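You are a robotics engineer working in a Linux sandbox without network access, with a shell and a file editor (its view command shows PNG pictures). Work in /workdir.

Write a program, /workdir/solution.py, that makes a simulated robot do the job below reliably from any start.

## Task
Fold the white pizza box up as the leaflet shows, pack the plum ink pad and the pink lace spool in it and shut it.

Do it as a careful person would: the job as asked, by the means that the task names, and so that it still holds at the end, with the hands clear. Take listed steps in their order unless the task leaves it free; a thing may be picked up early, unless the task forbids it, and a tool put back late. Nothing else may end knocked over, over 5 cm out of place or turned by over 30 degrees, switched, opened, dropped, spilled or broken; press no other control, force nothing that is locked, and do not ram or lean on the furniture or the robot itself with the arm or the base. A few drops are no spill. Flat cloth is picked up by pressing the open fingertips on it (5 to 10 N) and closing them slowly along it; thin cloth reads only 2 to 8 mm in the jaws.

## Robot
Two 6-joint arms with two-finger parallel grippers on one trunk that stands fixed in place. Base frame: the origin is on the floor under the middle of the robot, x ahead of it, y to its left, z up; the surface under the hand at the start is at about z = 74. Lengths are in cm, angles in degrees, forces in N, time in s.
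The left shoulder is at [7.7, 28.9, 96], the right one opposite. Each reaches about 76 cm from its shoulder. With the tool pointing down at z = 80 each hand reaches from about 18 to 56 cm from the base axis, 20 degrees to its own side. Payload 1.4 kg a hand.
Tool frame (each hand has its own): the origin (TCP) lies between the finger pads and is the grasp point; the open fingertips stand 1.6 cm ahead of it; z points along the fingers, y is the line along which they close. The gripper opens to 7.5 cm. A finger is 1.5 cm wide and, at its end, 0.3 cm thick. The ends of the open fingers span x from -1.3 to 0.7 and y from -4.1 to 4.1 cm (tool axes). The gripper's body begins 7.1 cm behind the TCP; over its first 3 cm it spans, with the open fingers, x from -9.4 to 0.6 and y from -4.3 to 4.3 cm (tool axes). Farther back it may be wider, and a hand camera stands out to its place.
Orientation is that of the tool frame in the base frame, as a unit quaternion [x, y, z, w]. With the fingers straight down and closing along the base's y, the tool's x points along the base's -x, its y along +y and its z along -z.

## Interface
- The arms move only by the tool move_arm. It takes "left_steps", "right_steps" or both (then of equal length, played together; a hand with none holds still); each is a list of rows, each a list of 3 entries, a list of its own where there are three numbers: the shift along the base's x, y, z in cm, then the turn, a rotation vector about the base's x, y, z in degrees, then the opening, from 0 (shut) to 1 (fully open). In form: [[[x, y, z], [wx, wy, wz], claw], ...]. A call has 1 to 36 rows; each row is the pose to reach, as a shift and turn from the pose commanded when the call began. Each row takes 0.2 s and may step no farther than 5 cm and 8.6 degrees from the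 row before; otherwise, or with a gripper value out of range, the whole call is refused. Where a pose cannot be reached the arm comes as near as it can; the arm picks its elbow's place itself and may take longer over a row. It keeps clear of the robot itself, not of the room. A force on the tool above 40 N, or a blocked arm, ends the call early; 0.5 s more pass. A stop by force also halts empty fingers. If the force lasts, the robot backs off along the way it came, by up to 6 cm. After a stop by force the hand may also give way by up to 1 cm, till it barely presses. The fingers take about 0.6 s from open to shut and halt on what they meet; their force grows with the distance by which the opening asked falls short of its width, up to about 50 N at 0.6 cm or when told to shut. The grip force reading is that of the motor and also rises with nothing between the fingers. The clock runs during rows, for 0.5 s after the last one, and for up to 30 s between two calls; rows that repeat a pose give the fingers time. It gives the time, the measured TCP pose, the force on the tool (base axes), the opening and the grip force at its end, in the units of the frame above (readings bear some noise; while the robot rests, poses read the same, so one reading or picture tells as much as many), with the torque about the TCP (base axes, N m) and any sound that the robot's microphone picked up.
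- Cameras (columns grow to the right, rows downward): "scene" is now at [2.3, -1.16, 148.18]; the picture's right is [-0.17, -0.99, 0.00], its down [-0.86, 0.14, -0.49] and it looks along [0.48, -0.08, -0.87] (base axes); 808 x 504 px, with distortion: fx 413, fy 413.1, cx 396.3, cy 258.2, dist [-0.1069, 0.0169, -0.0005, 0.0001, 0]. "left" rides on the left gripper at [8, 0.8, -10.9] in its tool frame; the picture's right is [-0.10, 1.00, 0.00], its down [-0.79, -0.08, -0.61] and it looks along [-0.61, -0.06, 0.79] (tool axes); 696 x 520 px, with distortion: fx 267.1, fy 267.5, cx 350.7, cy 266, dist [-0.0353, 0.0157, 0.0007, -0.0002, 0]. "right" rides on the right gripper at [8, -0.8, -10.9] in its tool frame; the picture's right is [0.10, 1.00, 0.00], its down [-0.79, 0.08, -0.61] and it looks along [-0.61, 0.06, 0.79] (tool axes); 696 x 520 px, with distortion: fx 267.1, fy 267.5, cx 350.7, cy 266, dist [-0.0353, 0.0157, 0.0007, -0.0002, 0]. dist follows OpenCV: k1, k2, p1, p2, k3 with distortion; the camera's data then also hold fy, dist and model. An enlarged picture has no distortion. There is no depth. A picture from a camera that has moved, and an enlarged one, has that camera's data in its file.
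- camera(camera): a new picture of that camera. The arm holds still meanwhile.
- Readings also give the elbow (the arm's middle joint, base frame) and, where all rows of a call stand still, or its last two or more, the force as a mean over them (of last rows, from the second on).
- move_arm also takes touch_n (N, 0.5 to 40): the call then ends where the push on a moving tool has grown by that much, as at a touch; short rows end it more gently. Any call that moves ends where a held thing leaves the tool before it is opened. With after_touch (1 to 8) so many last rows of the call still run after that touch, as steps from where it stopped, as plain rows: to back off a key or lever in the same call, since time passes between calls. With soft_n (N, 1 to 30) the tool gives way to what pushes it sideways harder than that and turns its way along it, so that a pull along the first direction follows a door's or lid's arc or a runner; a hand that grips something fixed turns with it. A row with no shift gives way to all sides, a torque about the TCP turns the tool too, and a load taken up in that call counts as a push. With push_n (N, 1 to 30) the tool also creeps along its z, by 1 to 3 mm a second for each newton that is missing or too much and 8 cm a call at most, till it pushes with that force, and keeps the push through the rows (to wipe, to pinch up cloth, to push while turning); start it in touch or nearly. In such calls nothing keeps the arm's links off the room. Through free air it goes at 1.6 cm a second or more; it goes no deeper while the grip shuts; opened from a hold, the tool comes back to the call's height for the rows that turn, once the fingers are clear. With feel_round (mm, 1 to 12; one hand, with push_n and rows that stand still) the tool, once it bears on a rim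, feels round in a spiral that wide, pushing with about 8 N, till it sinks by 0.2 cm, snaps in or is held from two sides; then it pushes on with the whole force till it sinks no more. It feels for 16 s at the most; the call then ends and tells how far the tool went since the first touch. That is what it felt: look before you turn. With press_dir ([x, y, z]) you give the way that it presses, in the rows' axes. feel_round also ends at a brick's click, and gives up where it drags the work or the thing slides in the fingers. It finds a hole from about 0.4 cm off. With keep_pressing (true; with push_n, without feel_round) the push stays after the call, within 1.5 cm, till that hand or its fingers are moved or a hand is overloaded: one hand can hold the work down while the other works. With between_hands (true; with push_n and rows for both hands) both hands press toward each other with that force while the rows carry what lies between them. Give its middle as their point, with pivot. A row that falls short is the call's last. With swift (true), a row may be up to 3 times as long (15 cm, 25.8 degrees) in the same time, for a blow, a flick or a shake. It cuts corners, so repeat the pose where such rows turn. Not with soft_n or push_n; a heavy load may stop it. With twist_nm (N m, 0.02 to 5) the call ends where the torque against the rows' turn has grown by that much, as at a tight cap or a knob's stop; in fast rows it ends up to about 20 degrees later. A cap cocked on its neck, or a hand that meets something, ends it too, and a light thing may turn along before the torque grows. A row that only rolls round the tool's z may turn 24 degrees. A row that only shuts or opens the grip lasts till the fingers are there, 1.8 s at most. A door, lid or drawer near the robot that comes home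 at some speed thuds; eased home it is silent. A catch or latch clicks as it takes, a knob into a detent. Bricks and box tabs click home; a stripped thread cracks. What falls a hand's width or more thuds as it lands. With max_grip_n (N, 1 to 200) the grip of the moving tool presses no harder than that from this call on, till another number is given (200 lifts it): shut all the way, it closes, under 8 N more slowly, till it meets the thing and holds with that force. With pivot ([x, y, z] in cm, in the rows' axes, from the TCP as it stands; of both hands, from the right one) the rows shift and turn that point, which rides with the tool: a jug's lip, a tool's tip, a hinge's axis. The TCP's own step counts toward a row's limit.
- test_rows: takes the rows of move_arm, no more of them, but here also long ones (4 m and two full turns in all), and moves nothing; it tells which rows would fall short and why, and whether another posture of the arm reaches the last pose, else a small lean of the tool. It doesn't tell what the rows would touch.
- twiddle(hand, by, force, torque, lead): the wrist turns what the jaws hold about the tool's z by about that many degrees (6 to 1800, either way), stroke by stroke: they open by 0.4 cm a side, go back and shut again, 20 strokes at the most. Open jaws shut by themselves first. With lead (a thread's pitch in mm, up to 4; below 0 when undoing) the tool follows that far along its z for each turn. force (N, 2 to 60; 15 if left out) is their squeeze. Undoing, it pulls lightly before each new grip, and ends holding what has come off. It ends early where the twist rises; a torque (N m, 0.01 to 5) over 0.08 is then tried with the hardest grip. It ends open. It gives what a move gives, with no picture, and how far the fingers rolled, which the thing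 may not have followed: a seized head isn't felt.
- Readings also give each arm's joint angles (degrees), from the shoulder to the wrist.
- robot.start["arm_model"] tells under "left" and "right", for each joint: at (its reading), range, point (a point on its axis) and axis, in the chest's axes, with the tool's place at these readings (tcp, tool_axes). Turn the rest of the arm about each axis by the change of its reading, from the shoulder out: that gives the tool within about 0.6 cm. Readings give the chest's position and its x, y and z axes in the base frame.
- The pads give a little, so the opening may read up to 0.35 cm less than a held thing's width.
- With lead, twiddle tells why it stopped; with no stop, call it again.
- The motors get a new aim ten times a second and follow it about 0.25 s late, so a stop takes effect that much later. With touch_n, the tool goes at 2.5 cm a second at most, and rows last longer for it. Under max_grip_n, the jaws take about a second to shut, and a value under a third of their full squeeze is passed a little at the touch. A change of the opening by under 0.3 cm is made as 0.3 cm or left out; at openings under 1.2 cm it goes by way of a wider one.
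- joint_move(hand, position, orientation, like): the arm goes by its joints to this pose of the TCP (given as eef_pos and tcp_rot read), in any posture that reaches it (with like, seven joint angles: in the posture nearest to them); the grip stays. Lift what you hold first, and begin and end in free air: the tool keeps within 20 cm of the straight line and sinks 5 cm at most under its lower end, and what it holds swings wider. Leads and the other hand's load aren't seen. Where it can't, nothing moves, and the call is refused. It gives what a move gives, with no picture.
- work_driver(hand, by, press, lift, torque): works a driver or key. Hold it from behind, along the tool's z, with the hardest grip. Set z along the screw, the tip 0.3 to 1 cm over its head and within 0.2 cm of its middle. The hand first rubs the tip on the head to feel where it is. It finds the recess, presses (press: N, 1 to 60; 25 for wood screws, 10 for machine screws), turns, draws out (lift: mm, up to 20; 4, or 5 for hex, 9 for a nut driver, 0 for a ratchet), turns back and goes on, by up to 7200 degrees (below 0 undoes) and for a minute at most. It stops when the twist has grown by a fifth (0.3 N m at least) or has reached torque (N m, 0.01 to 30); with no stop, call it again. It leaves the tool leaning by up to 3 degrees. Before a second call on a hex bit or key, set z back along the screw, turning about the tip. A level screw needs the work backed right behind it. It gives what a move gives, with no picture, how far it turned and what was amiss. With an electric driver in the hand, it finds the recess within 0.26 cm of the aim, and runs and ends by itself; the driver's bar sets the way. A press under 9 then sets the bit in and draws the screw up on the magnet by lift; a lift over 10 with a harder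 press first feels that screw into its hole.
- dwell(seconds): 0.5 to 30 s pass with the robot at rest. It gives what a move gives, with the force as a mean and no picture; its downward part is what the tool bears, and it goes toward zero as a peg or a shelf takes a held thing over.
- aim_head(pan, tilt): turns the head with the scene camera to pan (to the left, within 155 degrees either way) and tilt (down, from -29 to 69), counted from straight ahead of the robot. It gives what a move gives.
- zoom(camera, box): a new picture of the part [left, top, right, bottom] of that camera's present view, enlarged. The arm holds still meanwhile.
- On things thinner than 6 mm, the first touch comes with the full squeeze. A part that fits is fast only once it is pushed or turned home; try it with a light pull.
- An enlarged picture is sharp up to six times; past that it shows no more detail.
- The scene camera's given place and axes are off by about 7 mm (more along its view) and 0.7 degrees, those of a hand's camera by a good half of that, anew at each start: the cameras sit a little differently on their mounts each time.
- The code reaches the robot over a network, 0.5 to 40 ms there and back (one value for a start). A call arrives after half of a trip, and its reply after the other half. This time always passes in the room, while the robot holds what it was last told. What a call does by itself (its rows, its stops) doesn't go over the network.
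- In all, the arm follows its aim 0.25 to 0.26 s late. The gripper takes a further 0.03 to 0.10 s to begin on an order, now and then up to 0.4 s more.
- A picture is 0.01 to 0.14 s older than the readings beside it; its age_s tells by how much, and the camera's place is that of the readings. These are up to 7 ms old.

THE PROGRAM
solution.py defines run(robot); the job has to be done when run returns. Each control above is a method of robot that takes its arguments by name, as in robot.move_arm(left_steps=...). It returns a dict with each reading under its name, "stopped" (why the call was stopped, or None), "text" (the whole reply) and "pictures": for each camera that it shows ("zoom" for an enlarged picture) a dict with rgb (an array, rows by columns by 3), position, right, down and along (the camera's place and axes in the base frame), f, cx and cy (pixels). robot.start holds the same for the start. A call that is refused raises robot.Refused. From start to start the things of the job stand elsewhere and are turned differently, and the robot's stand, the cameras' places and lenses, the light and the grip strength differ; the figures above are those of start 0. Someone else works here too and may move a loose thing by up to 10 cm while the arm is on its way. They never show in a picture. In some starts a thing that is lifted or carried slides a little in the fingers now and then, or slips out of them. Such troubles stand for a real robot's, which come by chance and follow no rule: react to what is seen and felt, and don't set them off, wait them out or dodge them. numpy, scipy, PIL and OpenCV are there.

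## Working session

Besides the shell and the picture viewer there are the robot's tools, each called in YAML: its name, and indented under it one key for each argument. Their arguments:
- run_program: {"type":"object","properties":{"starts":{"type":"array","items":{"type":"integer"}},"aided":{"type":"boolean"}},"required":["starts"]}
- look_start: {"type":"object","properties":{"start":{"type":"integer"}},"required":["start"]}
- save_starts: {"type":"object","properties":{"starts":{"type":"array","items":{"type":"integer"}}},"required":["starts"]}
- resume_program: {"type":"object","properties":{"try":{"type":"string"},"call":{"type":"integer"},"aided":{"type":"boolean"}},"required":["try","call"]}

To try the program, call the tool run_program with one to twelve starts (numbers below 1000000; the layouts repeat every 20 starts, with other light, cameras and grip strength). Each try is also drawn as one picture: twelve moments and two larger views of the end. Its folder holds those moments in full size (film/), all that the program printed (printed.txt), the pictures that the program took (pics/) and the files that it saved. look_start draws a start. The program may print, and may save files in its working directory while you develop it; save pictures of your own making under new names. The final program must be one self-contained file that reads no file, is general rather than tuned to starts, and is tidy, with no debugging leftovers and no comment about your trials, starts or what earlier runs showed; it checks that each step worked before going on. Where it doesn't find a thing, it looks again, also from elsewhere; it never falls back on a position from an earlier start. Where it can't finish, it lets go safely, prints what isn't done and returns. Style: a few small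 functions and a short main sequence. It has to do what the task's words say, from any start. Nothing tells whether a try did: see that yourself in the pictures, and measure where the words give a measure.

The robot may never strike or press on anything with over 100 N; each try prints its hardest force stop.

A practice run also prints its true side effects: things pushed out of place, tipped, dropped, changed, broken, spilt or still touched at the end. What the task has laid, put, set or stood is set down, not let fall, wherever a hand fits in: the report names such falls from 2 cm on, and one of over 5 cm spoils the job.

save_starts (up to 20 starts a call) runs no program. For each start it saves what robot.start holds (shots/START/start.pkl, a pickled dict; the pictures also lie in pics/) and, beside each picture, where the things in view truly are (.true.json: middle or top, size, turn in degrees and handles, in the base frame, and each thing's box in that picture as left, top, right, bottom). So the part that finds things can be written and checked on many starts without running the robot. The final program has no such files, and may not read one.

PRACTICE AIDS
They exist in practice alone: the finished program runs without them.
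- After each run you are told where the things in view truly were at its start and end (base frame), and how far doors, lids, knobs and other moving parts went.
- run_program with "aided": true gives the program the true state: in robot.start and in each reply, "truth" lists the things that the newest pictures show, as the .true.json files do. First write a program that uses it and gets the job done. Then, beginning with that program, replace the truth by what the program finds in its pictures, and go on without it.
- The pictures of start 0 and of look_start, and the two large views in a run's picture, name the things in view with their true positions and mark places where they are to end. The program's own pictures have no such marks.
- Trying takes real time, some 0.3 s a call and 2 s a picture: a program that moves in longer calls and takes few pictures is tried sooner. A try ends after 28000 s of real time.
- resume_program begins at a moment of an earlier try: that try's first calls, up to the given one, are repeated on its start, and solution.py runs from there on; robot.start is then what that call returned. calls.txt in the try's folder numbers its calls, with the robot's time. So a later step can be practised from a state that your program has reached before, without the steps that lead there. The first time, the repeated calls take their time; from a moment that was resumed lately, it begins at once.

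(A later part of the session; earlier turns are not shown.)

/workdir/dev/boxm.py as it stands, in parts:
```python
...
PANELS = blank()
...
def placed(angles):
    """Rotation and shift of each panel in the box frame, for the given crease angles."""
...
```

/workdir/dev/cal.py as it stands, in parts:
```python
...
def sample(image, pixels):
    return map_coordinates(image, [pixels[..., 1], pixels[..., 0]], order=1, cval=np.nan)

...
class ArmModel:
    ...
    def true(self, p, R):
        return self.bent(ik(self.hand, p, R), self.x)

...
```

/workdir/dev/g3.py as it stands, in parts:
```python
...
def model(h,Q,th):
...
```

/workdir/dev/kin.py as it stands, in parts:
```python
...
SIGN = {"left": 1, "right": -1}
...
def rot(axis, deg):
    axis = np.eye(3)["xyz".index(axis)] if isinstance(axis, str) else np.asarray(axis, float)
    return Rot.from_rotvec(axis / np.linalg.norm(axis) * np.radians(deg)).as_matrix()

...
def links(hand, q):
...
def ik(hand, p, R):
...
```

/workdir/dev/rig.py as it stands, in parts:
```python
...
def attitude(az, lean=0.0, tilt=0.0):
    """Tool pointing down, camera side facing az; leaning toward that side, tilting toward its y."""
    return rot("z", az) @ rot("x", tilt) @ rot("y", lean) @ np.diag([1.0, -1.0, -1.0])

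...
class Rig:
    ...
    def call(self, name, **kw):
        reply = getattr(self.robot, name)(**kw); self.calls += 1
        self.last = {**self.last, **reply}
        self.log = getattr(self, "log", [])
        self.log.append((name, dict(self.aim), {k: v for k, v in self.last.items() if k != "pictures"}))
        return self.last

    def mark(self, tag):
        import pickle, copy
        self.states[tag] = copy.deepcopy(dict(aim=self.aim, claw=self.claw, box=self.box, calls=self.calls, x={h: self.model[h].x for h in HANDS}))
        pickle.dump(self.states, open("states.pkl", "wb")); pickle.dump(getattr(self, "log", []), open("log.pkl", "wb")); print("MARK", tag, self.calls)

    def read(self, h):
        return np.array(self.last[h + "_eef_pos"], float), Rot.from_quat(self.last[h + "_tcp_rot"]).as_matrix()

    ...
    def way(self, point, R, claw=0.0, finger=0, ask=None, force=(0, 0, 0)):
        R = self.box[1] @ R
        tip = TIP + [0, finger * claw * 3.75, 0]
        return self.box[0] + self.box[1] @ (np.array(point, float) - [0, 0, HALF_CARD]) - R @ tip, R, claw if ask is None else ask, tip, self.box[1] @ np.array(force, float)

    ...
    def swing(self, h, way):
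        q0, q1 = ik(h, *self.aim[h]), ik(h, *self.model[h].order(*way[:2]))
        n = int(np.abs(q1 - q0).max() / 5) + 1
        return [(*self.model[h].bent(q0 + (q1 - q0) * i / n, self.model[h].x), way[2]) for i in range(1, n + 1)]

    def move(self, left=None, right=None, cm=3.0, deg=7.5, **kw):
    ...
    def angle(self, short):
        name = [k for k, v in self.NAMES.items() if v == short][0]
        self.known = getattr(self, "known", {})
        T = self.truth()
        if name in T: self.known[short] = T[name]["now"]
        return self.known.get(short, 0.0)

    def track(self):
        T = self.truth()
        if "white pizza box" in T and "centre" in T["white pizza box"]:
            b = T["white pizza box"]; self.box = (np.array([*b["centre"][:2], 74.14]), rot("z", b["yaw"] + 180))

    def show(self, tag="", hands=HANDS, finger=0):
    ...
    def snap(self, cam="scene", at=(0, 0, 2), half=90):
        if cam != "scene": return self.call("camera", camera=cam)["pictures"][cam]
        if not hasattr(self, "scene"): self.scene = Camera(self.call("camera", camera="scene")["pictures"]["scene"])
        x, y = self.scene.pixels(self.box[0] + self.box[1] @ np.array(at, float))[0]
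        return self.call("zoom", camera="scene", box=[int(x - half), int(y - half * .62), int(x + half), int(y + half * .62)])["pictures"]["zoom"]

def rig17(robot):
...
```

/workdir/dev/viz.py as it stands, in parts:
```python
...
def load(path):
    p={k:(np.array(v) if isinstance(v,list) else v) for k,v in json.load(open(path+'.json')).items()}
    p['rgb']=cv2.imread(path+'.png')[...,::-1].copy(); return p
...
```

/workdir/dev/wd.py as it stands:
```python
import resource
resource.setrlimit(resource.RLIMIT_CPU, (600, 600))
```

resume_program:
  try: "006_start17"
  call: 4

```text
start 17: the program ran to its end; ended at 17 s after 400 calls; force stops 0; side effects: none; picture: runs/026_start17/film.png
truly, at the start (base frame, cm): white pizza box middle [36.2, 5.1, 74.1], turned 178.0 degrees; plum ink pad middle [47.3, 34.3, 74.8], turned -69.0 degrees; white pizza box inside top [36.2, 4.9, 74.3], turned 178.0 degrees; pink lace spool middle [47.8, -30.7, 74.9], turned -83.0 degrees; white pizza box wall top middle [36.7, 18.2, 74.1], turned to -0.0 degrees (shut 90.0, open 0.0); white pizza box front wall middle [36.6, 15.4, 74.1], turned to -0.0 degrees (shut 90.0, open 0.0); white pizza box inner wall middle [36.8, 20.9, 74.1], turned to 0.0 degrees (shut 90.0, open 0.0); white pizza box lid middle [35.5, -15.0, 74.1], turned to 0.0 degrees (shut 90.0, open 0.0); white pizza box back wall middle [35.8, -5.2, 74.1], turned to -0.0 degrees (shut 90.0, open 0.0); white pizza box right lid wing middle [25.4, -14.9, 74.1], turned to 0.0 degrees (shut 90.0, open 0.0); white pizza box right back ear middle [24.8, -4.8, 74.1], turned to 0.0 degrees (shut 90.0, open 0.0); white pizza box right front ear middle [25.5, 16.0, 74.1], turned to -0.0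 degrees (shut 90.0, open 0.0); white pizza box left front ear middle [47.6, 15.2, 74.1], turned to -0.0 degrees (shut 90.0, open 0.0); white pizza box lid flap middle [35.1, -24.3, 74.1], turned to 0.0 degrees (shut 90.0, open 0.0); white pizza box left lid wing middle [45.5, -15.7, 74.1], turned to 0.0 degrees (shut 90.0, open 0.0); white pizza box left back ear middle [46.9, -5.6, 74.1], turned to 0.0 degrees (shut 90.0, open 0.0)
truly, at the end (base frame, cm): white pizza box middle [36.2, 5.1, 74.1], turned 178.0 degrees; plum ink pad middle [47.3, 34.3, 74.8], turned -69.0 degrees; white pizza box inside top [36.2, 4.9, 74.3], turned 178.0 degrees; pink lace spool middle [47.8, -30.7, 74.9], turned -83.0 degrees; white pizza box lid flap middle [35.1, -24.3, 74.1], turned to 0.0 degrees (shut 90.0, open 0.0); white pizza box lid middle [35.5, -15.0, 74.1], turned to 0.0 degrees (shut 90.0, open 0.0); white pizza box right lid wing middle [25.4, -14.9, 74.1], turned to 0.0 degrees (shut 90.0, open 0.0); white pizza box inner wall middle [36.8, 20.9, 74.1], turned to 0.0 degrees (shut 90.0, open 0.0); white pizza box left lid wing middle [45.5, -15.7, 74.1], turned to 0.0 degrees (shut 90.0, open 0.0); white pizza box wall top middle [36.7, 18.2, 74.1], turned to -0.0 degrees (shut 90.0, open 0.0); white pizza box front wall middle [36.6, 15.4, 74.1], turned to -0.0 degrees (shut 90.0, open 0.0); white pizza box back wall middle [35.8, -5.2, 74.1], turned to -0.0 degrees (shut 90.0, open 0.0); white pizza box right front ear middle [25.5, 16.0, 74.1], turned to -0.0 degrees (shut 90.0, open 0.0); white pizza box left front ear middle [47.6, 15.2, 74.1], turned to -0.0 degrees (shut 90.0, open 0.0); white pizza box right back ear middle [24.8, -4.8, 74.1], turned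 to 0.0 degrees (shut 90.0, open 0.0); white pizza box left back ear middle [46.9, -5.6, 74.1], turned to 0.0 degrees (shut 90.0, open 0.0)
truly, parts that move: white pizza box wall top turns from 90 (shut) to 0 (open) degrees: -0 at the start, -0 to -0 on the way, -0 at the end; white pizza box front wall turns from 90 (shut) to 0 (open) degrees: -0 at the start, -0 to -0 on the way, -0 at the end; white pizza box inner wall turns from 90 (shut) to 0 (open) degrees: 0 at the start, 0 to 0 on the way, 0 at the end; white pizza box lid turns from 90 (shut) to 0 (open) degrees: 0 at the start, 0 to 0 on the way, 0 at the end; white pizza box back wall turns from 90 (shut) to 0 (open) degrees: -0 at the start, -0 to -0 on the way, -0 at the end; white pizza box right lid wing turns from 90 (shut) to 0 (open) degrees: 0 at the start, 0 to 0 on the way, 0 at the end; white pizza box right back ear turns from 90 (shut) to 0 (open) degrees: 0 at the start, 0 to 0 on the way, 0 at the end; white pizza box right front ear turns from 90 (shut) to 0 (open) degrees: -0 at the start, -0 to -0 on the way, -0 at the end
400
```

```bash
cd /workdir; cat > /tmp/b.py <<'EOF'
exec(''.join(open('/workdir/dev/'+f).read()+'\n' for f in ['kin.py','boxm.py','cal.py','rig.py']))
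import pickle,re,collections
c=pickle.load(open('/workdir/runs/026_start17/body.pkl','rb'))
cnt=collections.Counter(); D=[]; F=[]
for P,t in c:
    m=re.search(r"\(row (\d+): ([^;]*); short by ([\d.]+) cm",t)
    cnt[m[2] if m else None]+=1
    if m and 'body' in m[2] and int(m[1])>1:
        k=int(m[1])-1; D.append((P[k][0]+[min(float(m[3]),1.2),0,0],P[k][1]))
    elif not m: F.append(P[-1])
print(cnt,len(D),len(F))
def frames(h,p,R):
    q=ik(h,p,R); s=SIGN[h]; L=links(h,q); Rb=rot('z',-s*q[0])
    return [(p,R),(L[3],Rb@rot('y',q[1]+q[2]+q[3]-180)),(L[2],Rb@rot('y',q[1]+q[2]-90))]
arr=lambda F:(np.array([[f[0] for f in x] for x in F]),np.array([[f[1] for f in x] for x in F]))
A=arr([frames('left',*d) for d in D+F]); n=len(D)
init=[(0,0,3.75,1,.5),(0,0,-3.75,1,.5),(0,-8,3.5,-6,1),(0,-8,-3.5,-6,1),(0,-1,3.5,-6,1),(0,-1,-3.5,-6,1),(0,8,.8,-11,2),(0,-4.4,0,-11,3),(0,-4.4,0,-15,3),(1,0,0,0,4),(2,0,0,0,4)]
fi=np.array([i[0] for i in init]); X0=np.r_[np.array([i[1:] for i in init],float).ravel(),18,87,90]
def dist(x):
    s=x[:-3].reshape(-1,4); P=A[0][:,fi]+np.einsum('nkij,kj->nki',A[1][:,fi],s[:,:3])
    dx=P[...,0]-x[-3]; dz=np.maximum(x[-2]-P[...,2],P[...,2]-x[-1])
    return np.hypot(np.maximum(dx,0),np.maximum(dz,0))+np.minimum(np.maximum(dx,dz),0)-s[:,3]
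def res(x):
    d=dist(x).min(1); return np.r_[d[:n],np.minimum(d[n:],0)]
best=None; rng=np.random.default_rng(0)
for trial in range(12):
    r=least_squares(lambda x:np.r_[res(x),.08*(x-X0)],X0+rng.normal(size=X0.size)*(.7 if trial else 0),loss='soft_l1',f_scale=.3,max_nfev=80)
    if best is None or r.cost<best.cost: best=r
print(best.cost,np.percentile(abs(res(best.x)[:n]),[50,90,99]))
print(np.c_[fi,best.x[:-3].reshape(-1,4)].round(1).tolist(),best.x[-3:],collections.Counter(dist(best.x)[:n].argmin(1).tolist()))
np.savez('/workdir/dev/body.npz',s=np.c_[fi,best.x[:-3].reshape(-1,4)],plate=best.x[-3:])
EOF
timeout 550 python3 /tmp/b.py
```

```text
Counter({"the arm would meet the robot's body": 394, 'the arm would meet the other arm': 5, 'joint 6 at its end (1 is at the shoulder)': 1}) 393 0
10.936419294970634 [0.15 0.4  0.66]
[[0.0, 1.8, 9.3, -0.5, 0.0], [0.0, 1.4, -2.4, 1.9, 0.2], [0.0, -8.8, 3.1, -3.6, -0.3], [0.0, 1.7, -3.2, -1.7, 0.1], [0.0, -1.1, 3.4, -6.3, -0.2], [0.0, -0.5, -4.1, -4.2, -0.1], [0.0, 2.5, 0.3, -4.1, -0.0], [0.0, -4.9, 1.6, 0.5, 0.1], [0.0, -5.5, 1.0, -11.5, 1.0], [1.0, -1.5, -0.6, -11.8, -0.1], [2.0, -0.0, 0.0, -0.0, 4.0]] [29.98 80.46 81.19] Counter({1: 77, 3: 67, 6: 51, 7: 50, 5: 48, 0: 46, 9: 33, 2: 9, 4: 8, 8: 4})
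```

```bash
cd /workdir; sed -i '/^def frames/,$d' /tmp/b.py; cat >> /tmp/b.py <<'EOF'
import random
random.seed(1)
for p,R in sorted(random.sample(D,26),key=lambda d:d[0][2]):
    q=ik('left',p,R); L=links('left',q)
    print(np.round(p,1),'z',R[:,2],'x',R[:,0],'w',np.round(L[3],1),'q',np.round(q).astype(int))
print([t[:260] for P,t in c[:3]])
EOF
python3 /tmp/b.py
```

```text
Counter({"the arm would meet the robot's body": 394, 'the arm would meet the other arm': 5, 'joint 6 at its end (1 is at the shoulder)': 1}) 393 0
[18.6 -1.  76.5] z [-0.24 -0.42 -0.87] x [-0.44 -0.76  0.49] w [24.5  9.4 88.9] q [ 48  30 137   3  62 111]
[24.8 15.3 76.6] z [-0.16  0.85 -0.51] x [ 0.99  0.13 -0.08] w [23.   0.6 85.5] q [  60   60   97   82  107 -106]
[23.  -6.6 76.7] z [ 0.17 -0.31 -0.93] x [-0.45  0.82 -0.36] w [22.2 -5.  93.8] q [ 65  35 111  13  91   4]
[26.   8.9 76.8] z [ 0.09  0.11 -0.99] x [0.63 0.77 0.14] w [21.7  3.7 92.6] q [ 59  29 125  29  98 -70]
[16.8 10.7 77.2] z [-0.18  0.01 -0.98] x [-0.98 -0.    0.18] w [24.  10.6 92.8] q [ 47  23 134  30  83  47]
[32.2 -3.6 77.4] z [ 0.71 -0.   -0.71] x [-0.71  0.   -0.71] w [23.6 -3.6 92.3] q [ 62  36 114   5 129  54]
[16.8 15.8 77.4] z [-0.14  0.   -0.99] x [-0.99  0.    0.14] w [23.5 15.8 93.3] q [ 39  16 144  27  85  39]
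[22.  18.7 77.6] z [-0.11 -0.51 -0.85] x [-0.68  0.66 -0.31] w [26.8 24.4 93.1] q [ 15  13 149  17  58 -33]
[27.4 21.5 77.6] z [ 0.24 -0.   -0.97] x [-0.97  0.   -0.24] w [27.8 21.5 94.8] q [ 21   9 147  11  95  21]
[20.8  7.7 77.8] z [-0.   -0.07 -1.  ] x [ 0.    1.   -0.07] w [20.8  4.5 94.7] q [ 60  22 129  26  88 -30]
[20.2 14.5 77.9] z [-0.   -0.68 -0.74] x [ 0.    0.74 -0.68] w [20.2 22.6 93.2] q [ 28  -1 168 -10  53 -54]
[16.8 18.1 78.1] z [-0.23  0.   -0.97] x [-0.97  0.    0.23] w [25.  18.1 93.3] q [ 32  17 143  32  83  31]
[20.2  7.4 78.6] z [-0.   -0.65 -0.76] x [ 0.    0.76 -0.65] w [20.1 14.9 94.1] q [ 47   5 159 -16  64 -35]
[20.6 -2.7 78.7] z [ 0.1  -0.23 -0.97] x [-0.38  0.89 -0.25] w [20.7 -2.8 95.9] q [ 66  29 115  22  90  -1]
[32.  19.1 78.9] z [ 0.61 -0.   -0.79] x [-0.79  0.   -0.61] w [25.4 19.1 94.7] q [ 29   6 156 -16 107  24]
[20.2 10.2 79.2] z [-0.12  0.32 -0.94] x [0.04 0.95 0.32] w [22.1  0.6 93.4] q [ 61  36 111  54  93 -29]
[19.5 11.6 79.3] z [ 0.34 -0.   -0.94] x [-0.94  0.   -0.34] w [17.9 11.6 96.5] q [ 57   3 148  17 107  55]
[29.   0.9 79.7] z [ 0.4   0.   -0.92] x [0.92 0.   0.4 ] w [18.4  0.9 93.2] q [  67   27  126   18  111 -115]
[17.4 -1.2 81.5] z [-0.17  0.   -0.98] x [-0.98  0.    0.17] w [24.6 -1.2 97.1] q [ 59  32 105  48  81  59]
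[18.9  5.3 81.6] z [-0.  -0.6 -0.8] x [ 0.   0.8 -0.6] w [18.9 11.8 97.6] q [ 55  -1 152  -2  70 -30]
[17.4 10.4 82.6] z [-0.19 -0.15 -0.97] x [-0.76 -0.6   0.24] w [23.9 15.5 97.7] q [ 39   6 140  36  76  77]
[19.  22.  82.8] z [ 0.    0.37 -0.93] x [0.   0.93 0.37] w [19.  11.7 96.6] q [ 55  12 138  48 102 -33]
[27.6  3.3 82.9] z [ 0.28  0.67 -0.68] x [ 0.96 -0.2   0.2 ] w [18.8 -7.  93.4] q [  71   51   85   82  119 -105]
[22.5  1.7 82.9] z [ 0.5   0.46 -0.74] x [-0.56  0.82  0.13] w [16.7 -9.5 94.6] q [ 75  48  84  70 127  24]
[17.7 -4.  83.6] z [-0.   -0.46 -0.89] x [ 0.    0.89 -0.46] w [ 17.7  -0.2 100.4] q [ 69  14 125  15  80 -19]
[17.5 20.  83.8] z [-0.04 -0.07 -1.  ] x [-0.51 -0.86  0.08] w [ 20.4  24.9 100. ] q [ 20 -17 154  44  86  79]
["left hand would fall short: row 27, 28, 29, 30, 31, 32, 33, 34, 35 (row 27: the arm would meet the robot's body; short by 0.4 cm and 0.0 degrees; no clear posture reaches the last pose from here)", "left hand would fall short: row 18, 19, 20, 21, 22, 23, 24, 25, 26, 27, 28, 29, 30, 31, 32, 33, 34, 35 (row 18: the arm would meet the robot's body; short by 0.7 cm and 0.0 degrees; no clear posture reaches the last pose from here)", "left hand would fall short: row 28, 29, 30, 31, 32, 33, 34, 35 (row 28: the arm would meet the robot's body; short by 0.5 cm and 0.0 degrees; no clear posture reaches the last pose from here)"]
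```

```bash
cd /workdir; sed -i '/^import random/,$d' /tmp/b.py; cat >> /tmp/b.py <<'EOF'
def frames(h,p,R):
    q=ik(h,p,R); s=SIGN[h]; L=links(h,q); Rb=rot('z',-s*q[0])
    return [(p,R),(L[3],Rb@rot('y',q[1]+q[2]+q[3]-180)),(L[2],Rb@rot('y',q[1]+q[2]-90))]
arr=lambda F:(np.array([[f[0] for f in x] for x in F]),np.array([[f[1] for f in x] for x in F]))
A=arr([frames('left',*d) for d in D+F]); n=len(D)
init=[(0,0,3.75,1,.5),(0,0,-3.75,1,.5),(0,-8,3.5,-6,1),(0,-8,-3.5,-6,1),(0,-1,3.5,-6,1),(0,-1,-3.5,-6,1),(0,8,.8,-11,2),(0,-4.4,0,-11,3),(0,-4.4,0,-15,3),(1,0,0,0,4),(2,0,0,0,4)]
fi=np.array([i[0] for i in init]); X0=np.r_[np.array([i[1:] for i in init],float).ravel(),16,91,16]
def dist(x):
    s=x[:-3].reshape(-1,4); P=A[0][:,fi]+np.einsum('nkij,kj->nki',A[1][:,fi],s[:,:3])
    dx=P[...,0]-x[-3]; dz=P[...,2]-x[-2]
    return np.hypot(np.maximum(dx,0),np.maximum(dz,0))+np.minimum(np.maximum(dx,dz),0)-s[:,3]
def res(x):
    d=dist(x).min(1); return np.r_[d[:n],np.minimum(d[n:],0)]
best=None; rng=np.random.default_rng(0)
for trial in range(12):
    r=least_squares(lambda x:np.r_[res(x),.3*(x-X0)],X0+rng.normal(size=X0.size)*(.5 if trial else 0),loss='soft_l1',f_scale=.3,max_nfev=80)
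    if best is None or r.cost<best.cost: best=r
print(best.cost,np.percentile(abs(res(best.x)[:n]),[50,90,99]))
print(np.c_[fi,best.x[:-3].reshape(-1,4)].round(1).tolist(),best.x[-3:],collections.Counter(dist(best.x)[:n].argmin(1).tolist()))
np.savez('/workdir/dev/body.npz',s=np.c_[fi,best.x[:-3].reshape(-1,4)],plate=best.x[-3:])
EOF
timeout 550 python3 /tmp/b.py
```

```text
Counter({"the arm would meet the robot's body": 394, 'the arm would meet the other arm': 5, 'joint 6 at its end (1 is at the shoulder)': 1}) 393 0
15.512765821041448 [0.12 0.45 1.73]
[[0.0, -0.6, 0.4, -0.4, 2.1], [0.0, 0.2, -1.3, -3.5, 1.2], [0.0, -7.3, -0.2, -5.6, 3.0], [0.0, -7.8, -2.7, -8.1, 2.3], [0.0, -0.7, 3.3, -7.0, 1.8], [0.0, 0.1, -3.0, -6.7, 1.3], [0.0, 8.7, 0.8, -12.0, 2.0], [0.0, -4.4, -0.2, -11.5, 3.3], [0.0, -5.1, 0.1, -14.9, 3.6], [1.0, 0.1, -0.3, 0.6, 4.0], [2.0, 0.0, -0.0, -0.0, 4.0]] [15.83 85.57 16.  ] Counter({0: 83, 3: 80, 5: 71, 6: 69, 1: 42, 2: 24, 4: 12, 7: 5, 8: 4, 9: 3})
```

```bash
cd /workdir
cat > dev/chk.py <<'EOF'
"""Offline clearances (dry run only)."""
COLL = np.load('/workdir/dev/coll.npy'); BODY = np.load('/workdir/dev/body.npz'); BS, BP = BODY['s'], BODY['plate']
def _frames(h, p, R):
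    q = ik(h, p, R); L = links(h, q); Rb = rot('z', -SIGN[h] * q[0])
    return [(L[3], R), (L[3], Rb @ rot('y', q[1] + q[2] + q[3] - 180)), (L[2], Rb @ rot('y', q[1] + q[2] - 90))]
def _pts(S, F): return np.array([F[int(s[0])][0] + F[int(s[0])][1] @ s[1:4] for s in S])
def arm_gap(L, Rr):
    A, B = _pts(COLL, _frames('left', *L)), _pts(COLL, _frames('right', *Rr))
    return (np.linalg.norm(A[:, None] - B[None], axis=2) - COLL[:, 4][:, None] - COLL[:, 4][None]).min()
def body_gap(h, p, R):
    F = _frames(h, p, R); F[0] = (p, R); P = _pts(BS, F); dx, dz = P[:, 0] - BP[0], P[:, 2] - BP[1]
    return (np.hypot(np.maximum(dx, 0), np.maximum(dz, 0)) + np.minimum(np.maximum(dx, dz), 0) - BS[:, 4]).min()
def hand_cloud(claw):
    """points of the hand other than the last 2 cm of the fingers, tool frame; with labels"""
    out = []
    for s in (1, -1):
        for z in (-.5, -1.5, -2.5, -3.5, -4.5):
            for x in np.linspace(.5, np.interp(z, (-5, -3.5, 1.5), (-9.4, -6.5, -1.1)), 5):
                for t in (0, np.interp(z, (-4.5, 1.5), (2.5, .25))): out.append((x, s * (claw * 3.75 + t), z, 0))
    for x in np.linspace(-9.4, .6, 8):
        for y in np.linspace(-4.3, 4.3, 7):
            for z in (-5.3, -8): out.append((x, y, z, 1))
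    for d in np.ndindex(3, 3, 3): out.append((8.4 + (d[0] - 1) * 1.7, (d[1] - 1) * 2.2, -11.5 + (d[2] - 1) * 1.7, 2))
    for z in (-10, -13, -16, -19):
        for a in range(0, 360, 45): out.append((-4.4 + 3.6 * np.cos(np.radians(a)), 3.6 * np.sin(np.radians(a)), z, 3))
    return np.array(out)
def box_gap(X, angles):
    """distance of box-frame points to the nearest panel"""
    best = (99, '', 0)
    for name, (R, t) in placed(angles).items():
        Y = (X - t) @ R; poly = np.array(PANELS[name][3]); a, b = poly, np.roll(poly, -1, 0); e = b - a
        d = Y[:, None, :2] - a; k = np.clip((d * e).sum(2) / (e * e).sum(1), 0, 1)
        side = np.linalg.norm(d - k[..., None] * e, axis=2).min(1)
        inside = (((a[:, 1] > Y[:, 1:2]) != (b[:, 1] > Y[:, 1:2])) & (Y[:, :1] < a[:, 0] + (Y[:, 1:2] - a[:, 1]) * e[:, 0] / (e[:, 1] + 1e-12))).sum(1) % 2 == 1
        dist = np.hypot(np.where(inside, 0, side), Y[:, 2]) - .14
        if dist.min() < best[0]: best = (dist.min(), name, dist.argmin())
    return best
EOF
cat > dev/mk.py <<'EOF'
#!/usr/bin/env python3
"""mk.py exp.py [run tag]: build a test solution, optionally with the saved state of an earlier run; dry run prints tight clearances"""
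import sys,pickle,base64,os
D='/workdir/dev/'
src=''.join(open(D+f).read()+'\n' for f in ['wd.py','kin.py','boxm.py','cal.py','rig.py','steps.py'])
state='STATE=None\n'
if len(sys.argv)>2:
    st=pickle.load(open(f'/workdir/runs/{sys.argv[2]}/states.pkl','rb'))[sys.argv[3]]
    state=f'import pickle,base64\nSTATE=pickle.loads(base64.b64decode({base64.b64encode(pickle.dumps(st))!r}))\n'; print('resume call',st['calls'])
src+=state+open(D+sys.argv[1]).read()
open('/workdir/solution.py','w').write(src)
import signal; signal.alarm(110)
import io,contextlib,traceback; os.chdir('/tmp')
G={}; exec(compile(src,'/workdir/solution.py','exec'),G); exec(open(D+'chk.py').read(),G)
import numpy as np
class Fake:
    def __init__(s):
        s.start=pickle.load(open('/workdir/shots/17/start.pkl','rb')); s.start['pictures']['zoom']=s.start['pictures']['scene']; s.r=dict(s.start); s.rows=0; s.notes=[]
        s.aim=dict(G['STATE']['aim']) if G['STATE'] else {h:(np.array(s.r[h+'_eef_pos']),G['Rot'].from_quat(s.r[h+'_tcp_rot']).as_matrix()) for h in('left','right')}
        for h in s.aim: s.r[h+'_eef_pos']=s.start[h+'_eef_pos']=s.aim[h][0]; s.r[h+'_tcp_rot']=s.start[h+'_tcp_rot']=G['Rot'].from_matrix(s.aim[h][1]).as_quat()
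    def move_arm(s,**k):
        fr=sys._getframe(); 
        while 'self' not in fr.f_locals or type(fr.f_locals['self']).__name__!='Rig': fr=fr.f_back
        g=fr.f_locals['self']
        where='<'.join(f'{f.name}:{f.lineno}' for f in traceback.extract_stack()[::-1] if f.filename.endswith('solution.py') and f.name not in('call','move','go'))
        n=max(len(k.get(h+'_steps',[])) for h in s.aim); s.rows+=n; start=dict(s.aim); worst={}
        def note(key,v,lim,extra=''):
            if v<lim and v<worst.get(key,(99,))[0]: worst[key]=(round(float(v),1),extra)
        for i in range(n):
            for h in s.aim:
                if h+'_steps' in k:
                    d,w,c=k[h+'_steps'][i]; p,R=start[h][0]+d,G['turn'](w)@start[h][1]; s.aim[h]=(p,R)
                    s.r[h+'_eef_pos']=p; s.r[h+'_tcp_rot']=G['Rot'].from_matrix(R).as_quat(); s.r[h+'_width']=7.5*c
                    note(h[0]+'joint',G['margin'](h,p,R),8,np.round(G['ik'](h,p,R)).tolist()); note(h[0]+'body',G['body_gap'](h,p,R),2)
                    if i%3==0 or i==n-1:
                        C=G['hand_cloud'](c); tp,tR=g.model[h].true(p,R); X=(tp+C[:,:3]@tR.T-g.box[0])@g.box[1]
                        note(h[0]+'table',X[:,2].min()+.14,.8)
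                        d,name,j=G['box_gap'](X[C[:,3]>0],getattr(g,'expect',{})); note(h[0]+'box',d,1.0,name+'/%d'%C[C[:,3]>0][j,3])
            note('arms',G['arm_gap'](s.aim['left'],s.aim['right']),2)
        if worst: s.notes.append(f'{where} {worst}')
        return dict(s.r)
    def __getattr__(s,n): return lambda **k: dict(s.r)
import collections
G["Rig"].truth=lambda s: collections.defaultdict(lambda:{"now":float(os.environ.get('ANG',20))})
f=Fake()
try:
    with contextlib.redirect_stdout(io.StringIO()): G['run'](f)
    print('dry ok, rows',f.rows)
finally: print('\n'.join(f.notes[:25]))
EOF
cat > dev/steps.py <<'EOF'
cs = lambda a: (np.cos(np.radians(a)), np.sin(np.radians(a)))
OTHER = {"left": "right", "right": "left"}

def go(g, h, ways, **kw):
    return g.move(**{h: ways}, **kw)

def hold(g, h, u, v, lean=20, N=20, push=(0, 0), az=None):
    R = attitude(90 * SIGN[h] if az is None else az, lean)
    go(g, h, g.swing(h, g.way((u, v, 9), R)) + [g.way((u, v, 1.0), R)])
    go(g, h, [g.way((u, v, 0.0), R), g.way((u, v, 0.2), R, force=(*push, -N))], cm=.4)
    g.held = getattr(g, "held", {}); g.held[h] = (u, v, R)

def unhold(g, h):
    u, v, R = g.held[h]
    go(g, h, [g.way((u, v, 0.1), R), g.way((u, v, 1.0), R)], cm=.4)
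    go(g, h, [g.way((u, v, 9), R)])

def park(g, h):
    go(g, h, g.swing(h, g.way((0, 28 * SIGN[h], 16), attitude(90 * SIGN[h], 25))))
EOF
cat > dev/e19.py <<'EOF'
def precrease(g, s, start=0.0, N=5, top=40):
    """pins side s, lifts the opposite edge"""
    hold(g, "right", s * 11.3, -2, N=20); g.track(); g.show("pinned", ["right"])
    R = attitude(90, 25, -s * 3)
    e = np.array([17.3 + 4.8 * cs(start)[0], 4.8 * cs(start)[1]])
    def W(a, out=0, up=0, N=0):
        c, n = cs(a)
        x, w = e[0] * c - e[1] * n, e[0] * n + e[1] * c
        return g.way((s * 8.65 - s * (x + out), 2, w + up), R, 0, force=(s * N * c, 0, -N * n + (1 if N and a else 0)))
    if start < 5:
        go(g, "left", g.swing("left", W(0, .8, 8)) + [W(0, .8, .8)])
        go(g, "left", [W(0, .8, -.4)], cm=.35); g.show("down", ["left"])
        go(g, "left", [W(0, .25, -.4, N)], cm=.6); g.show("pre", ["left"])
        go(g, "left", [W(0, .25, up, N) for up in np.arange(-.35, .36, .05)], cm=1); g.show("in", ["left"])
        up = 0
    else:
        up = -.7
        go(g, "left", g.swing("left", W(0, 1, 8)) + [W(0, 1, up)])
        go(g, "left", [W(0, .25, up, N)], cm=.6); g.show("in", ["left"])
    for part in ((1, 2, 4), (8, 12), (16, 20, 25), (30, 35, top)):
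        go(g, "left", [W(a, .25, up, N) for a in part], cm=.6); g.show(f"arc {part[-1]}", ["left"])
    g.snap(half=130); g.call("dwell", seconds=2)
    go(g, "left", [W(a, .25, up, N * .6) for a in np.linspace(top, 12, 6)], cm=1); g.show("lowered", ["left"])
    go(g, "left", [W(12, 1.5, up), W(12, 1.5, 6)], cm=1); g.show("off", ["left"])
    unhold(g, "right"); g.show("free", [])

def run(robot):
    g = rig17(robot); g.track()
    precrease(g, -1); g.mark("near"); g.track()
    if g.angle("near") < 8: return
    park(g, "left")
    precrease(g, 1, g.angle("near")); g.mark("both")
EOF
timeout 120 python3 dev/mk.py e19.py 006_start17 ready
```

```text
resume call 4
dry ok, rows 159
hold:402<precrease:417<run:443 {'rtable': (0.2, '')}
unhold:407<precrease:439<run:443 {'rtable': (0.4, '')}
```

resume_program:
  try: "006_start17"
  call: 4
  aided: true

```text
start 17: the program ran to its end; ended at 49 s after 17 calls; force stops 0; side effects: none; picture: runs/027_start17/film.png
truly, at the start (base frame, cm): white pizza box middle [36.2, 5.1, 74.1], turned 178.0 degrees; plum ink pad middle [47.3, 34.3, 74.8], turned -69.0 degrees; white pizza box inside top [36.2, 4.9, 74.3], turned 178.0 degrees; pink lace spool middle [47.8, -30.7, 74.9], turned -83.0 degrees; white pizza box wall top middle [36.7, 18.2, 74.1], turned to -0.0 degrees (shut 90.0, open 0.0); white pizza box front wall middle [36.6, 15.4, 74.1], turned to -0.0 degrees (shut 90.0, open 0.0); white pizza box inner wall middle [36.8, 20.9, 74.1], turned to 0.0 degrees (shut 90.0, open 0.0); white pizza box lid middle [35.5, -15.0, 74.1], turned to 0.0 degrees (shut 90.0, open 0.0); white pizza box back wall middle [35.8, -5.2, 74.1], turned to -0.0 degrees (shut 90.0, open 0.0);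 white pizza box right lid wing middle [25.4, -14.9, 74.1], turned to 0.0 degrees (shut 90.0, open 0.0); white pizza box right back ear middle [24.8, -4.8, 74.1], turned to 0.0 degrees (shut 90.0, open 0.0); white pizza box right front ear middle [25.5, 16.0, 74.1], turned to -0.0 degrees (shut 90.0, open 0.0); white pizza box left front ear middle [47.6, 15.2, 74.1], turned to -0.0 degrees (shut 90.0, open 0.0); white pizza box lid flap middle [35.1, -24.3, 74.1], turned to 0.0 degrees (shut 90.0, open 0.0); white pizza box left lid wing middle [45.5, -15.7, 74.1], turned to 0.0 degrees (shut 90.0, open 0.0); white pizza box left back ear middle [46.9, -5.6, 74.1], turned to 0.0 degrees (shut 90.0, open 0.0)
truly, at the end (base frame, cm): white pizza box middle [36.2, 5.1, 74.2], turned 178.0 degrees; plum ink pad middle [47.3, 34.3, 74.8], turned -69.0 degrees; white pizza box inside top [36.2, 5.0, 74.3], turned 178.0 degrees; pink lace spool middle [47.8, -30.7, 74.9], turned -83.0 degrees; white pizza box right side middle [25.2, 5.5, 74.4], turned to 5.9 degrees (shut 90.0, open 0.0); white pizza box left side middle [47.3, 4.8, 74.2], turned to 0.5 degrees (shut 90.0, open 0.0); white pizza box right back ear middle [24.9, -4.8, 74.4], turned to 0.9 degrees (shut 90.0, open 0.0); white pizza box left front ear middle [47.6, 15.3, 74.2], turned to 0.0 degrees (shut 90.0, open 0.0); white pizza box right front ear middle [25.6, 16.0, 74.4], turned to 0.1 degrees (shut 90.0, open 0.0); white pizza box left back ear middle [46.9, -5.5, 74.2], turned to 0.1 degrees (shut 90.0, open 0.0); white pizza box back wall middle [35.9, -5.2, 74.2], turned to 0.0 degrees (shut 90.0, open 0.0); white pizza box front wall middle [36.6, 15.5, 74.2], turned to 0.1 degrees (shut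 90.0, open 0.0); white pizza box right lid wing middle [25.5, -14.9, 74.2], turned to 1.3 degrees (shut 90.0, open 0.0); white pizza box wall top middle [36.7, 18.2, 74.2], turned to -0.0 degrees (shut 90.0, open 0.0); kit box leaflet middle [72.4, 3.2, 87.3], turned -80.0 degrees; white pizza box inner wall middle [36.8, 20.9, 74.2], turned to -0.0 degrees (shut 90.0, open 0.0)
truly, parts that move: white pizza box wall top turns from 90 (shut) to 0 (open) degrees: -0 at the start, -0 to -0 on the way, -0 at the end; white pizza box front wall turns from 90 (shut) to 0 (open) degrees: -0 at the start, -0 to 1.4 on the way, 0.1 at the end; white pizza box inner wall turns from 90 (shut) to 0 (open) degrees: 0 at the start, 0 to 0 on the way, -0 at the end; white pizza box lid turns from 90 (shut) to 0 (open) degrees: 0 at the start, 0 to 2.4 on the way, 0 at the end; white pizza box back wall turns from 90 (shut) to 0 (open) degrees: -0 at the start, -0 to 6.3 on the way, 0 at the end; white pizza box right lid wing turns from 90 (shut) to 0 (open) degrees: 0 at the start, 0 to 2 on the way, 1.3 at the end; white pizza box right back ear turns from 90 (shut) to 0 (open) degrees: 0 at the start, 0 to 0.9 on the way, 0.9 at the end; white pizza box right front ear turns from 90 (shut) to 0 (open) degrees: -0 at the start, -0 to 0.1 on the way, 0.1 at the end
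pinned#6 R[-11.61 -2.84 -0.47] e[1.1 2.7 1.3] F[0 1 28] w0.0 g44 box[0. 0. -0.] -2 t0 
down#8 L[14.25 2. -0.02] e[0. -0. 0.4] F[-1 1 5] w0.0 g44 box[0. 0. -0.] -2 t0 
pre#9 L[13.51 1.86 -0.15] e[3.5 -0.6 0.9] F[8 1 8] w0.0 g43 box[0. 0. -0.] -2 t0 
in#10 L[13.42 1.89 0.11] e[3.4 -0.6 0.4] F[8 0 -2] w0.0 g44 box[0. 0. 0.1] -2 t0 
arc 4#11 L[13.39 1.87 1.2 ] e[3.3 -0.5 0.2] F[10 -1 -3] w0.0 g43 box[0. 0. 0.4] -2 t2 far=1 near=2 back=1
arc 12#12 L[12.98 1.93 4.23] e[3.3 -0.5 0.3] F[8 1 -2] w0.0 g44 box[-0.2 -0. 1.6] -2 t10 far=3 near=10 nBe=0 front=1 back=3 lid=1 nW=1
arc 25#13 L[11.52 2.03 8.9 ] e[3.2 -0.5 0.3] F[5 1 0] w0.0 g43 box[-0.7 0.1 3.3] -2 t22 far=5 near=22 nBe=1 front=1 back=6 lid=2 nW=2
arc 40#14 L[5.7 2.82 13.67] e[0.3 0.1 -0.1] F[4 -2 0] w0.0 g44 box[0. 0. 0.4] -2 t2 far=0 near=2 nBe=1 nW=1
lowered#18 L[11.01 2.39 4.52] e[-0. 0.2 0. ] F[-6 2 0] w0.0 g44 box[0. 0. 0.4] -2 t2 far=0 near=2 nBe=1 nW=1
off#19 L[14.3 1.94 10.39] e[-0.2 -0.1 -0.2] F[1 0 -2] w0.0 g44 box[0. 0. 0.4] -2 t2 far=0 near=2 nBe=1 nW=1
free#21 box[0. 0. 0.1] -2 t0 far=0 near=6 nBe=1 nW=1
MARK near 21
```

```bash
cd /workdir
cat > dev/e20.py <<'EOF'
def direct(g, s, N, top=50, step=1.0):
    R = attitude(90, 25, s * 5)
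    def W(a, out=0, up=0, N=0):
        c, n = cs(a)
        return g.way((s * (8.65 + (4.8 + out) * c), 2, (4.8 + out) * n + up), R, 6 / 7.5, s, force=(-s * N * c, 0, -N * n + (4 * c if N and a else 0)))
    go(g, "left", g.swing("left", W(0, .8, 4)) + [W(0, .8, .8)])
    go(g, "left", [W(0, .8, -.4)], cm=.35)
    go(g, "left", [W(0, .25, -.3, N)], cm=1); g.show("pre", ["left"], s)
    go(g, "left", [W(0, .1, up, N) for up in (-.25, -.2, -.15, -.1)] + [W(a, .1, 0, N) for a in np.arange(top / 4, top + 1, top / 4)], cm=2); g.show(f"N={N} lifted", ["left"], s)
    go(g, "left", [W(top, 0, 0, 0), W(top - 15, 2.5, 1)], cm=2); g.show("rest", [])

def run(robot):
    g = rig17(robot); g.track()
    hold(g, "right", -4.5, -2, N=24, push=(3, 0)); g.show("held", ["right"]); g.mark("held")
    for N in (6, 9, 12):
        g.track(); direct(g, 1, N)
        if g.angle("far") > 6: break
    g.mark("x")
EOF
ANG=0 timeout 120 python3 dev/mk.py e20.py 006_start17 ready
```

```text
resume call 4
dry ok, rows 134
hold:402<run:428 {'rtable': (-0.3, '')}
direct:422<run:430 {'ltable': (0.7, '')}
direct:423<run:430 {'ltable': (0.7, ''), 'arms': (-0.3, '')}
direct:424<run:430 {'arms': (0.5, '')}
direct:422<run:430 {'ltable': (0.6, ''), 'arms': (1.3, '')}
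direct:423<run:430 {'ltable': (0.6, ''), 'arms': (-1.3, '')}
direct:424<run:430 {'arms': (-0.5, '')}
direct:422<run:430 {'arms': (0.4, ''), 'ltable': (0.6, '')}
direct:423<run:430 {'ltable': (0.7, ''), 'arms': (-2.1, '')}
direct:424<run:430 {'arms': (-1.4, '')}
```

```bash
cd /workdir; sed -i 's/def hold(g, h, u, v, lean=20, N=20, push=(0, 0), az=None):/def hold(g, h, u, v, lean=20, N=20, push=(0, 0), az=None, tilt=0):/; s/R = attitude(90 \* SIGN\[h\] if az is None else az, lean)/R = attitude(90 * SIGN[h] if az is None else az, lean, tilt)/' dev/steps.py; sed -i 's/hold(g, "right", -4.5, -2, N=24, push=(3, 0))/hold(g, "right", -4.5, -1.5, N=24, push=(3, 0), tilt=10)/; s/R = attitude(90, 25, s \* 5)/R = attitude(90, 32, s * 5)/' dev/e20.py; ANG=0 timeout 120 python3 dev/mk.py e20.py 006_start17 ready
```

```text
resume call 4
dry ok, rows 138
hold:402<run:428 {'rtable': (-0.7, '')}
direct:422<run:430 {'ltable': (0.5, '')}
direct:423<run:430 {'ltable': (0.6, '')}
direct:422<run:430 {'ltable': (0.3, '')}
direct:423<run:430 {'ltable': (0.4, '')}
direct:422<run:430 {'ltable': (0.4, '')}
direct:423<run:430 {'ltable': (0.4, ''), 'arms': (1.8, '')}
```

resume_program:
  try: "006_start17"
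  call: 4
  aided: true

```text
start 17: the program ran to its end; ended at 44 s after 17 calls; force stops 0; side effects: kit box is still touched; picture: runs/028_start17/film.png
truly, at the start (base frame, cm): white pizza box middle [36.2, 5.1, 74.1], turned 178.0 degrees; plum ink pad middle [47.3, 34.3, 74.8], turned -69.0 degrees; white pizza box inside top [36.2, 4.9, 74.3], turned 178.0 degrees; pink lace spool middle [47.8, -30.7, 74.9], turned -83.0 degrees; white pizza box wall top middle [36.7, 18.2, 74.1], turned to -0.0 degrees (shut 90.0, open 0.0); white pizza box front wall middle [36.6, 15.4, 74.1], turned to -0.0 degrees (shut 90.0, open 0.0); white pizza box inner wall middle [36.8, 20.9, 74.1], turned to 0.0 degrees (shut 90.0, open 0.0); white pizza box lid middle [35.5, -15.0, 74.1], turned to 0.0 degrees (shut 90.0, open 0.0); white pizza box back wall middle [35.8, -5.2, 74.1], turned to -0.0 degrees (shut 90.0, open 0.0); white pizza box right lid wing middle [25.4, -14.9, 74.1], turned to 0.0 degrees (shut 90.0, open 0.0); white pizza box right back ear middle [24.8, -4.8, 74.1], turned to 0.0 degrees (shut 90.0, open 0.0); white pizza box right front ear middle [25.5, 16.0, 74.1], turned to -0.0 degrees (shut 90.0, open 0.0); white pizza box left front ear middle [47.6, 15.2, 74.1], turned to -0.0 degrees (shut 90.0, open 0.0); white pizza box lid flap middle [35.1, -24.3, 74.1], turned to 0.0 degrees (shut 90.0, open 0.0); white pizza box left lid wing middle [45.5, -15.7, 74.1], turned to 0.0 degrees (shut 90.0, open 0.0); white pizza box left back ear middle [46.9, -5.6, 74.1], turned to 0.0 degrees (shut 90.0, open 0.0)
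truly, at the end (base frame, cm): white pizza box middle [36.2, 5.2, 74.1], turned 178.0 degrees; plum ink pad middle [47.3, 34.3, 74.8], turned -69.0 degrees; white pizza box inside top [36.2, 5.0, 74.3], turned 178.0 degrees; pink lace spool middle [47.8, -30.7, 74.9], turned -83.0 degrees; white pizza box left side middle [47.1, 4.8, 74.8], turned to 15.3 degrees (shut 90.0, open 0.0); white pizza box right side middle [25.1, 5.5, 74.2], turned to 0.0 degrees (shut 90.0, open 0.0); white pizza box back wall middle [35.9, -5.2, 74.1], turned to 0.0 degrees (shut 90.0, open 0.0); white pizza box left front ear middle [47.4, 15.3, 74.8], turned to 0.0 degrees (shut 90.0, open 0.0); white pizza box right back ear middle [24.8, -4.8, 74.2], turned to 0.0 degrees (shut 90.0, open 0.0); white pizza box front wall middle [36.5, 15.5, 74.2], turned to -0.0 degrees (shut 90.0, open 0.0); white pizza box right front ear middle [25.4, 16.0, 74.2], turned to -0.0 degrees (shut 90.0, open 0.0); white pizza box left back ear middle [46.8, -5.4, 74.8], turned to 0.0 degrees (shut 90.0, open 0.0); white pizza box wall top middle [36.6, 18.2, 74.2], turned to -0.0 degrees (shut 90.0, open 0.0); white pizza box inner wall middle [36.6, 20.9, 74.2], turned to -0.0 degrees (shut 90.0, open 0.0); white pizza box lid middle [35.6, -15.0, 74.2], turned to -0.0 degrees (shut 90.0, open 0.0); white pizza box right lid wing middle [25.5, -15.0, 74.2], turned to 0.0 degrees (shut 90.0, open 0.0)
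truly, parts that move: white pizza box wall top turns from 90 (shut) to 0 (open) degrees: -0 at the start, -0 to -0 on the way, -0 at the end; white pizza box front wall turns from 90 (shut) to 0 (open) degrees: -0 at the start, -0 to -0 on the way, -0 at the end; white pizza box inner wall turns from 90 (shut) to 0 (open) degrees: 0 at the start, 0 to 0 on the way, -0 at the end; white pizza box lid turns from 90 (shut) to 0 (open) degrees: 0 at the start, 0 to 0 on the way, -0 at the end; white pizza box back wall turns from 90 (shut) to 0 (open) degrees: -0 at the start, -0 to -0 on the way, 0 at the end; white pizza box right lid wing turns from 90 (shut) to 0 (open) degrees: 0 at the start, 0 to 0 on the way, 0 at the end; white pizza box right back ear turns from 90 (shut) to 0 (open) degrees: 0 at the start, 0 to 0 on the way, 0 at the end; white pizza box right front ear turns from 90 (shut) to 0 (open) degrees: -0 at the start, -0 to -0 on the way, -0 at the end
held#6 R[-4.88 -2.41 -0.63] e[1.9 3.5 2. ] F[-3 1 32] w0.0 g44 box[0. 0. -0.] -2 t0 
MARK held 6
pre#9 L[13.23 1.88 -0.16] e[3.8 -0.6 0.8] F[7 3 6] w6.1 g3 box[0. 0. -0.] -2 t0 
N=6 lifted#10 L[8.41 2.84 2.77] e[0.1 0. -0.2] F[4 -1 -2] w6.0 g0 box[0. 0. -0.] -2 t0 
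rest#11 box[0. 0. -0.] -2 t0 
pre#14 L[12.83 1.68 -0.27] e[5.6 -1.1 0.8] F[10 3 7] w6.1 g4 box[0. 0. -0.] -2 t0 
N=9 lifted#15 L[6.35 3.56 2.3 ] e[0.1 0. -0.2] F[-1 1 -1] w6.0 g0 box[0. 0. -0.] -2 t0 
rest#16 box[0. 0. -0.] -2 t0 
pre#19 L[12.58 1.73 -0.36] e[7.5 -1.3 0.6] F[15 -1 7] w6.1 g7 box[0. 0. -0.] -2 t0 
N=12 lifted#20 L[11.49 2.01 2.84] e[6.8 -1.9 0.7] F[15 -2 3] w6.1 g6 box[-0. 0.1 -0. ] -2 t0 far=40
rest#21 box[-0. 0.1 -0. ] -2 t0 far=15
MARK x 21
```

```bash
cd /workdir
cat >> dev/steps.py <<'EOF'

def flick(g, s, N, top=52, v=2):
    R = attitude(90, 32, s * 5)
    def W(a, out=0, up=0, N=0):
        c, n = cs(a)
        return g.way((s * (8.65 + (4.8 + out) * c), v, (4.8 + out) * n + up), R, 6 / 7.5, s, force=(-s * N * c, 0, -N * n + (4 * c if N and a else 0)))
    go(g, "left", g.swing("left", W(0, .8, 8)) + [W(0, .8, .8)])
    go(g, "left", [W(0, .8, -.4)], cm=.35)
    go(g, "left", [W(0, .25, -.3, N)], cm=1); g.show("pre", ["left"], s)
    go(g, "left", [W(0, .1, up, N) for up in (-.25, -.2, -.15, -.1)] + [W(a, .1, 0, N) for a in np.arange(top / 4, top + 1, top / 4)], cm=2); g.show(f"N={N} lifted", ["left"], s)
    go(g, "left", [W(top, 0, 0, 0), W(top - 15, 2.5, 1)], cm=2); g.show("rest", [])

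def raise_side(g, s, a0, v=2):
    R = attitude(90, 32, s * 3)
    def W(a, out=0, down=.8, N=0, opening=5):
        c, n = cs(a)
        return g.way((s * (8.65 + 4.8 * c + .14 * n + out), v, 4.8 * n - down), R, opening / 7.5, s, force=(-s * N, 0, 0))
    go(g, "left", [W(a0, 1.2, -1.5), W(a0, 1.2), W(a0, 0, N=2)], cm=1)
    go(g, "left", [W(a, N=n) for a, n in ((a0 + 12, 6), (40, 6), (55, 5))], cm=.7); g.show("55", ["left"], s)
    go(g, "left", [W(70, N=4.5), W(84, N=4.5, down=1.2), W(88, N=5, down=2, opening=3)], cm=.7); g.show("88", ["left"], s)

def wall_way(g, s, a, claw=0, v=2, r=2.6, lean=32, lift=.1):
    c, n = cs(a)
    return g.way((s * (8.65 + r * c), v, .14 + r * n + lift), attitude(90, lean, s * (90 - a)), claw)

def overbend(g, s, a, back=90, seconds=4):
    go(g, "left", [wall_way(g, s, b) for b in np.linspace(back, a, 8)], deg=5); g.show(f"over {a}", ["left"])
    g.call("dwell", seconds=seconds)
    go(g, "left", [wall_way(g, s, b) for b in np.linspace(a, back, 8)], deg=6); g.show("back", ["left"])
    go(g, "left", [wall_way(g, s, back, .5)] * 4); g.show("open", [])
EOF
cat > dev/e21.py <<'EOF'
def finish(g, s, name):
    g.track(); raise_side(g, s, g.angle(name)); g.expect[name] = 90
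    go(g, "left", [wall_way(g, s, 90, c) for c in (.25, .1, 0, 0, 0, 0)], cm=1, max_grip_n=18); g.show("gripped", ["left"])
    unhold(g, "right"); park(g, "right"); g.mark(name + " gripped")
    g.expect[name] = 135
    overbend(g, s, 135, 85)
    g.expect[name] = 90
    g.track()
    go(g, "left", [wall_way(g, s, 85, .5)] + [wall_way(g, s, 85, 0)] * 6)
    a = 135 + (88 - g.angle(name)) / .7
    overbend(g, s, min(a, 152), 88)
    go(g, "left", [wall_way(g, s, 88, .5, lift=6)]); g.snap("left"); g.mark(name)

def run(robot):
    g = rig17(robot); g.expect = {}
    g.held = {"right": (-4.5, -1.5, attitude(-90, 20, 10))}
    finish(g, 1, "far")
    park(g, "left"); g.snap(half=130); g.track()
    hold(g, "right", 4, -1.5, N=24, push=(-3, 0), tilt=-10); g.show("held", ["right"]); g.mark("held")
    for N in (12, 14):
        g.track(); flick(g, -1, N)
        if g.angle("near") > 6: break
    else: return
    finish(g, -1, "near")
    park(g, "left"); g.snap(half=130); g.mark("sides")
EOF
ANG=80 timeout 120 python3 dev/mk.py e21.py 028_start17 x
```

```text
resume call 21
dry ok, rows 270
raise_side:429<finish:446<run:461 {'ltable': (0.5, '')}
raise_side:430<finish:446<run:461 {'ltable': (0.6, '')}
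raise_side:431<finish:446<run:461 {'arms': (1.0, '')}
finish:447<run:461 {'arms': (2.0, '')}
unhold:407<finish:448<run:461 {'rtable': (-0.5, '')}
overbend:438<finish:455<run:461 {'ljoint': (-12.4, [43.0, 52.0, 154.0, -100.0, 94.0, -69.0]), 'lbody': (-0.4, ''), 'ltable': (0.4, ''), 'lbox': (0.1, 'base/1')}
overbend:440<finish:455<run:461 {'ljoint': (-12.4, [43.0, 52.0, 154.0, -100.0, 94.0, -69.0]), 'lbody': (-0.4, ''), 'ltable': (0.4, ''), 'lbox': (0.1, 'base/1')}
hold:402<run:463 {'rbox': (-0.1, 'far/1'), 'rtable': (-1.5, '')}
flick:420<run:465 {'arms': (1.4, '')}
flick:421<run:465 {'arms': (1.3, '')}
```

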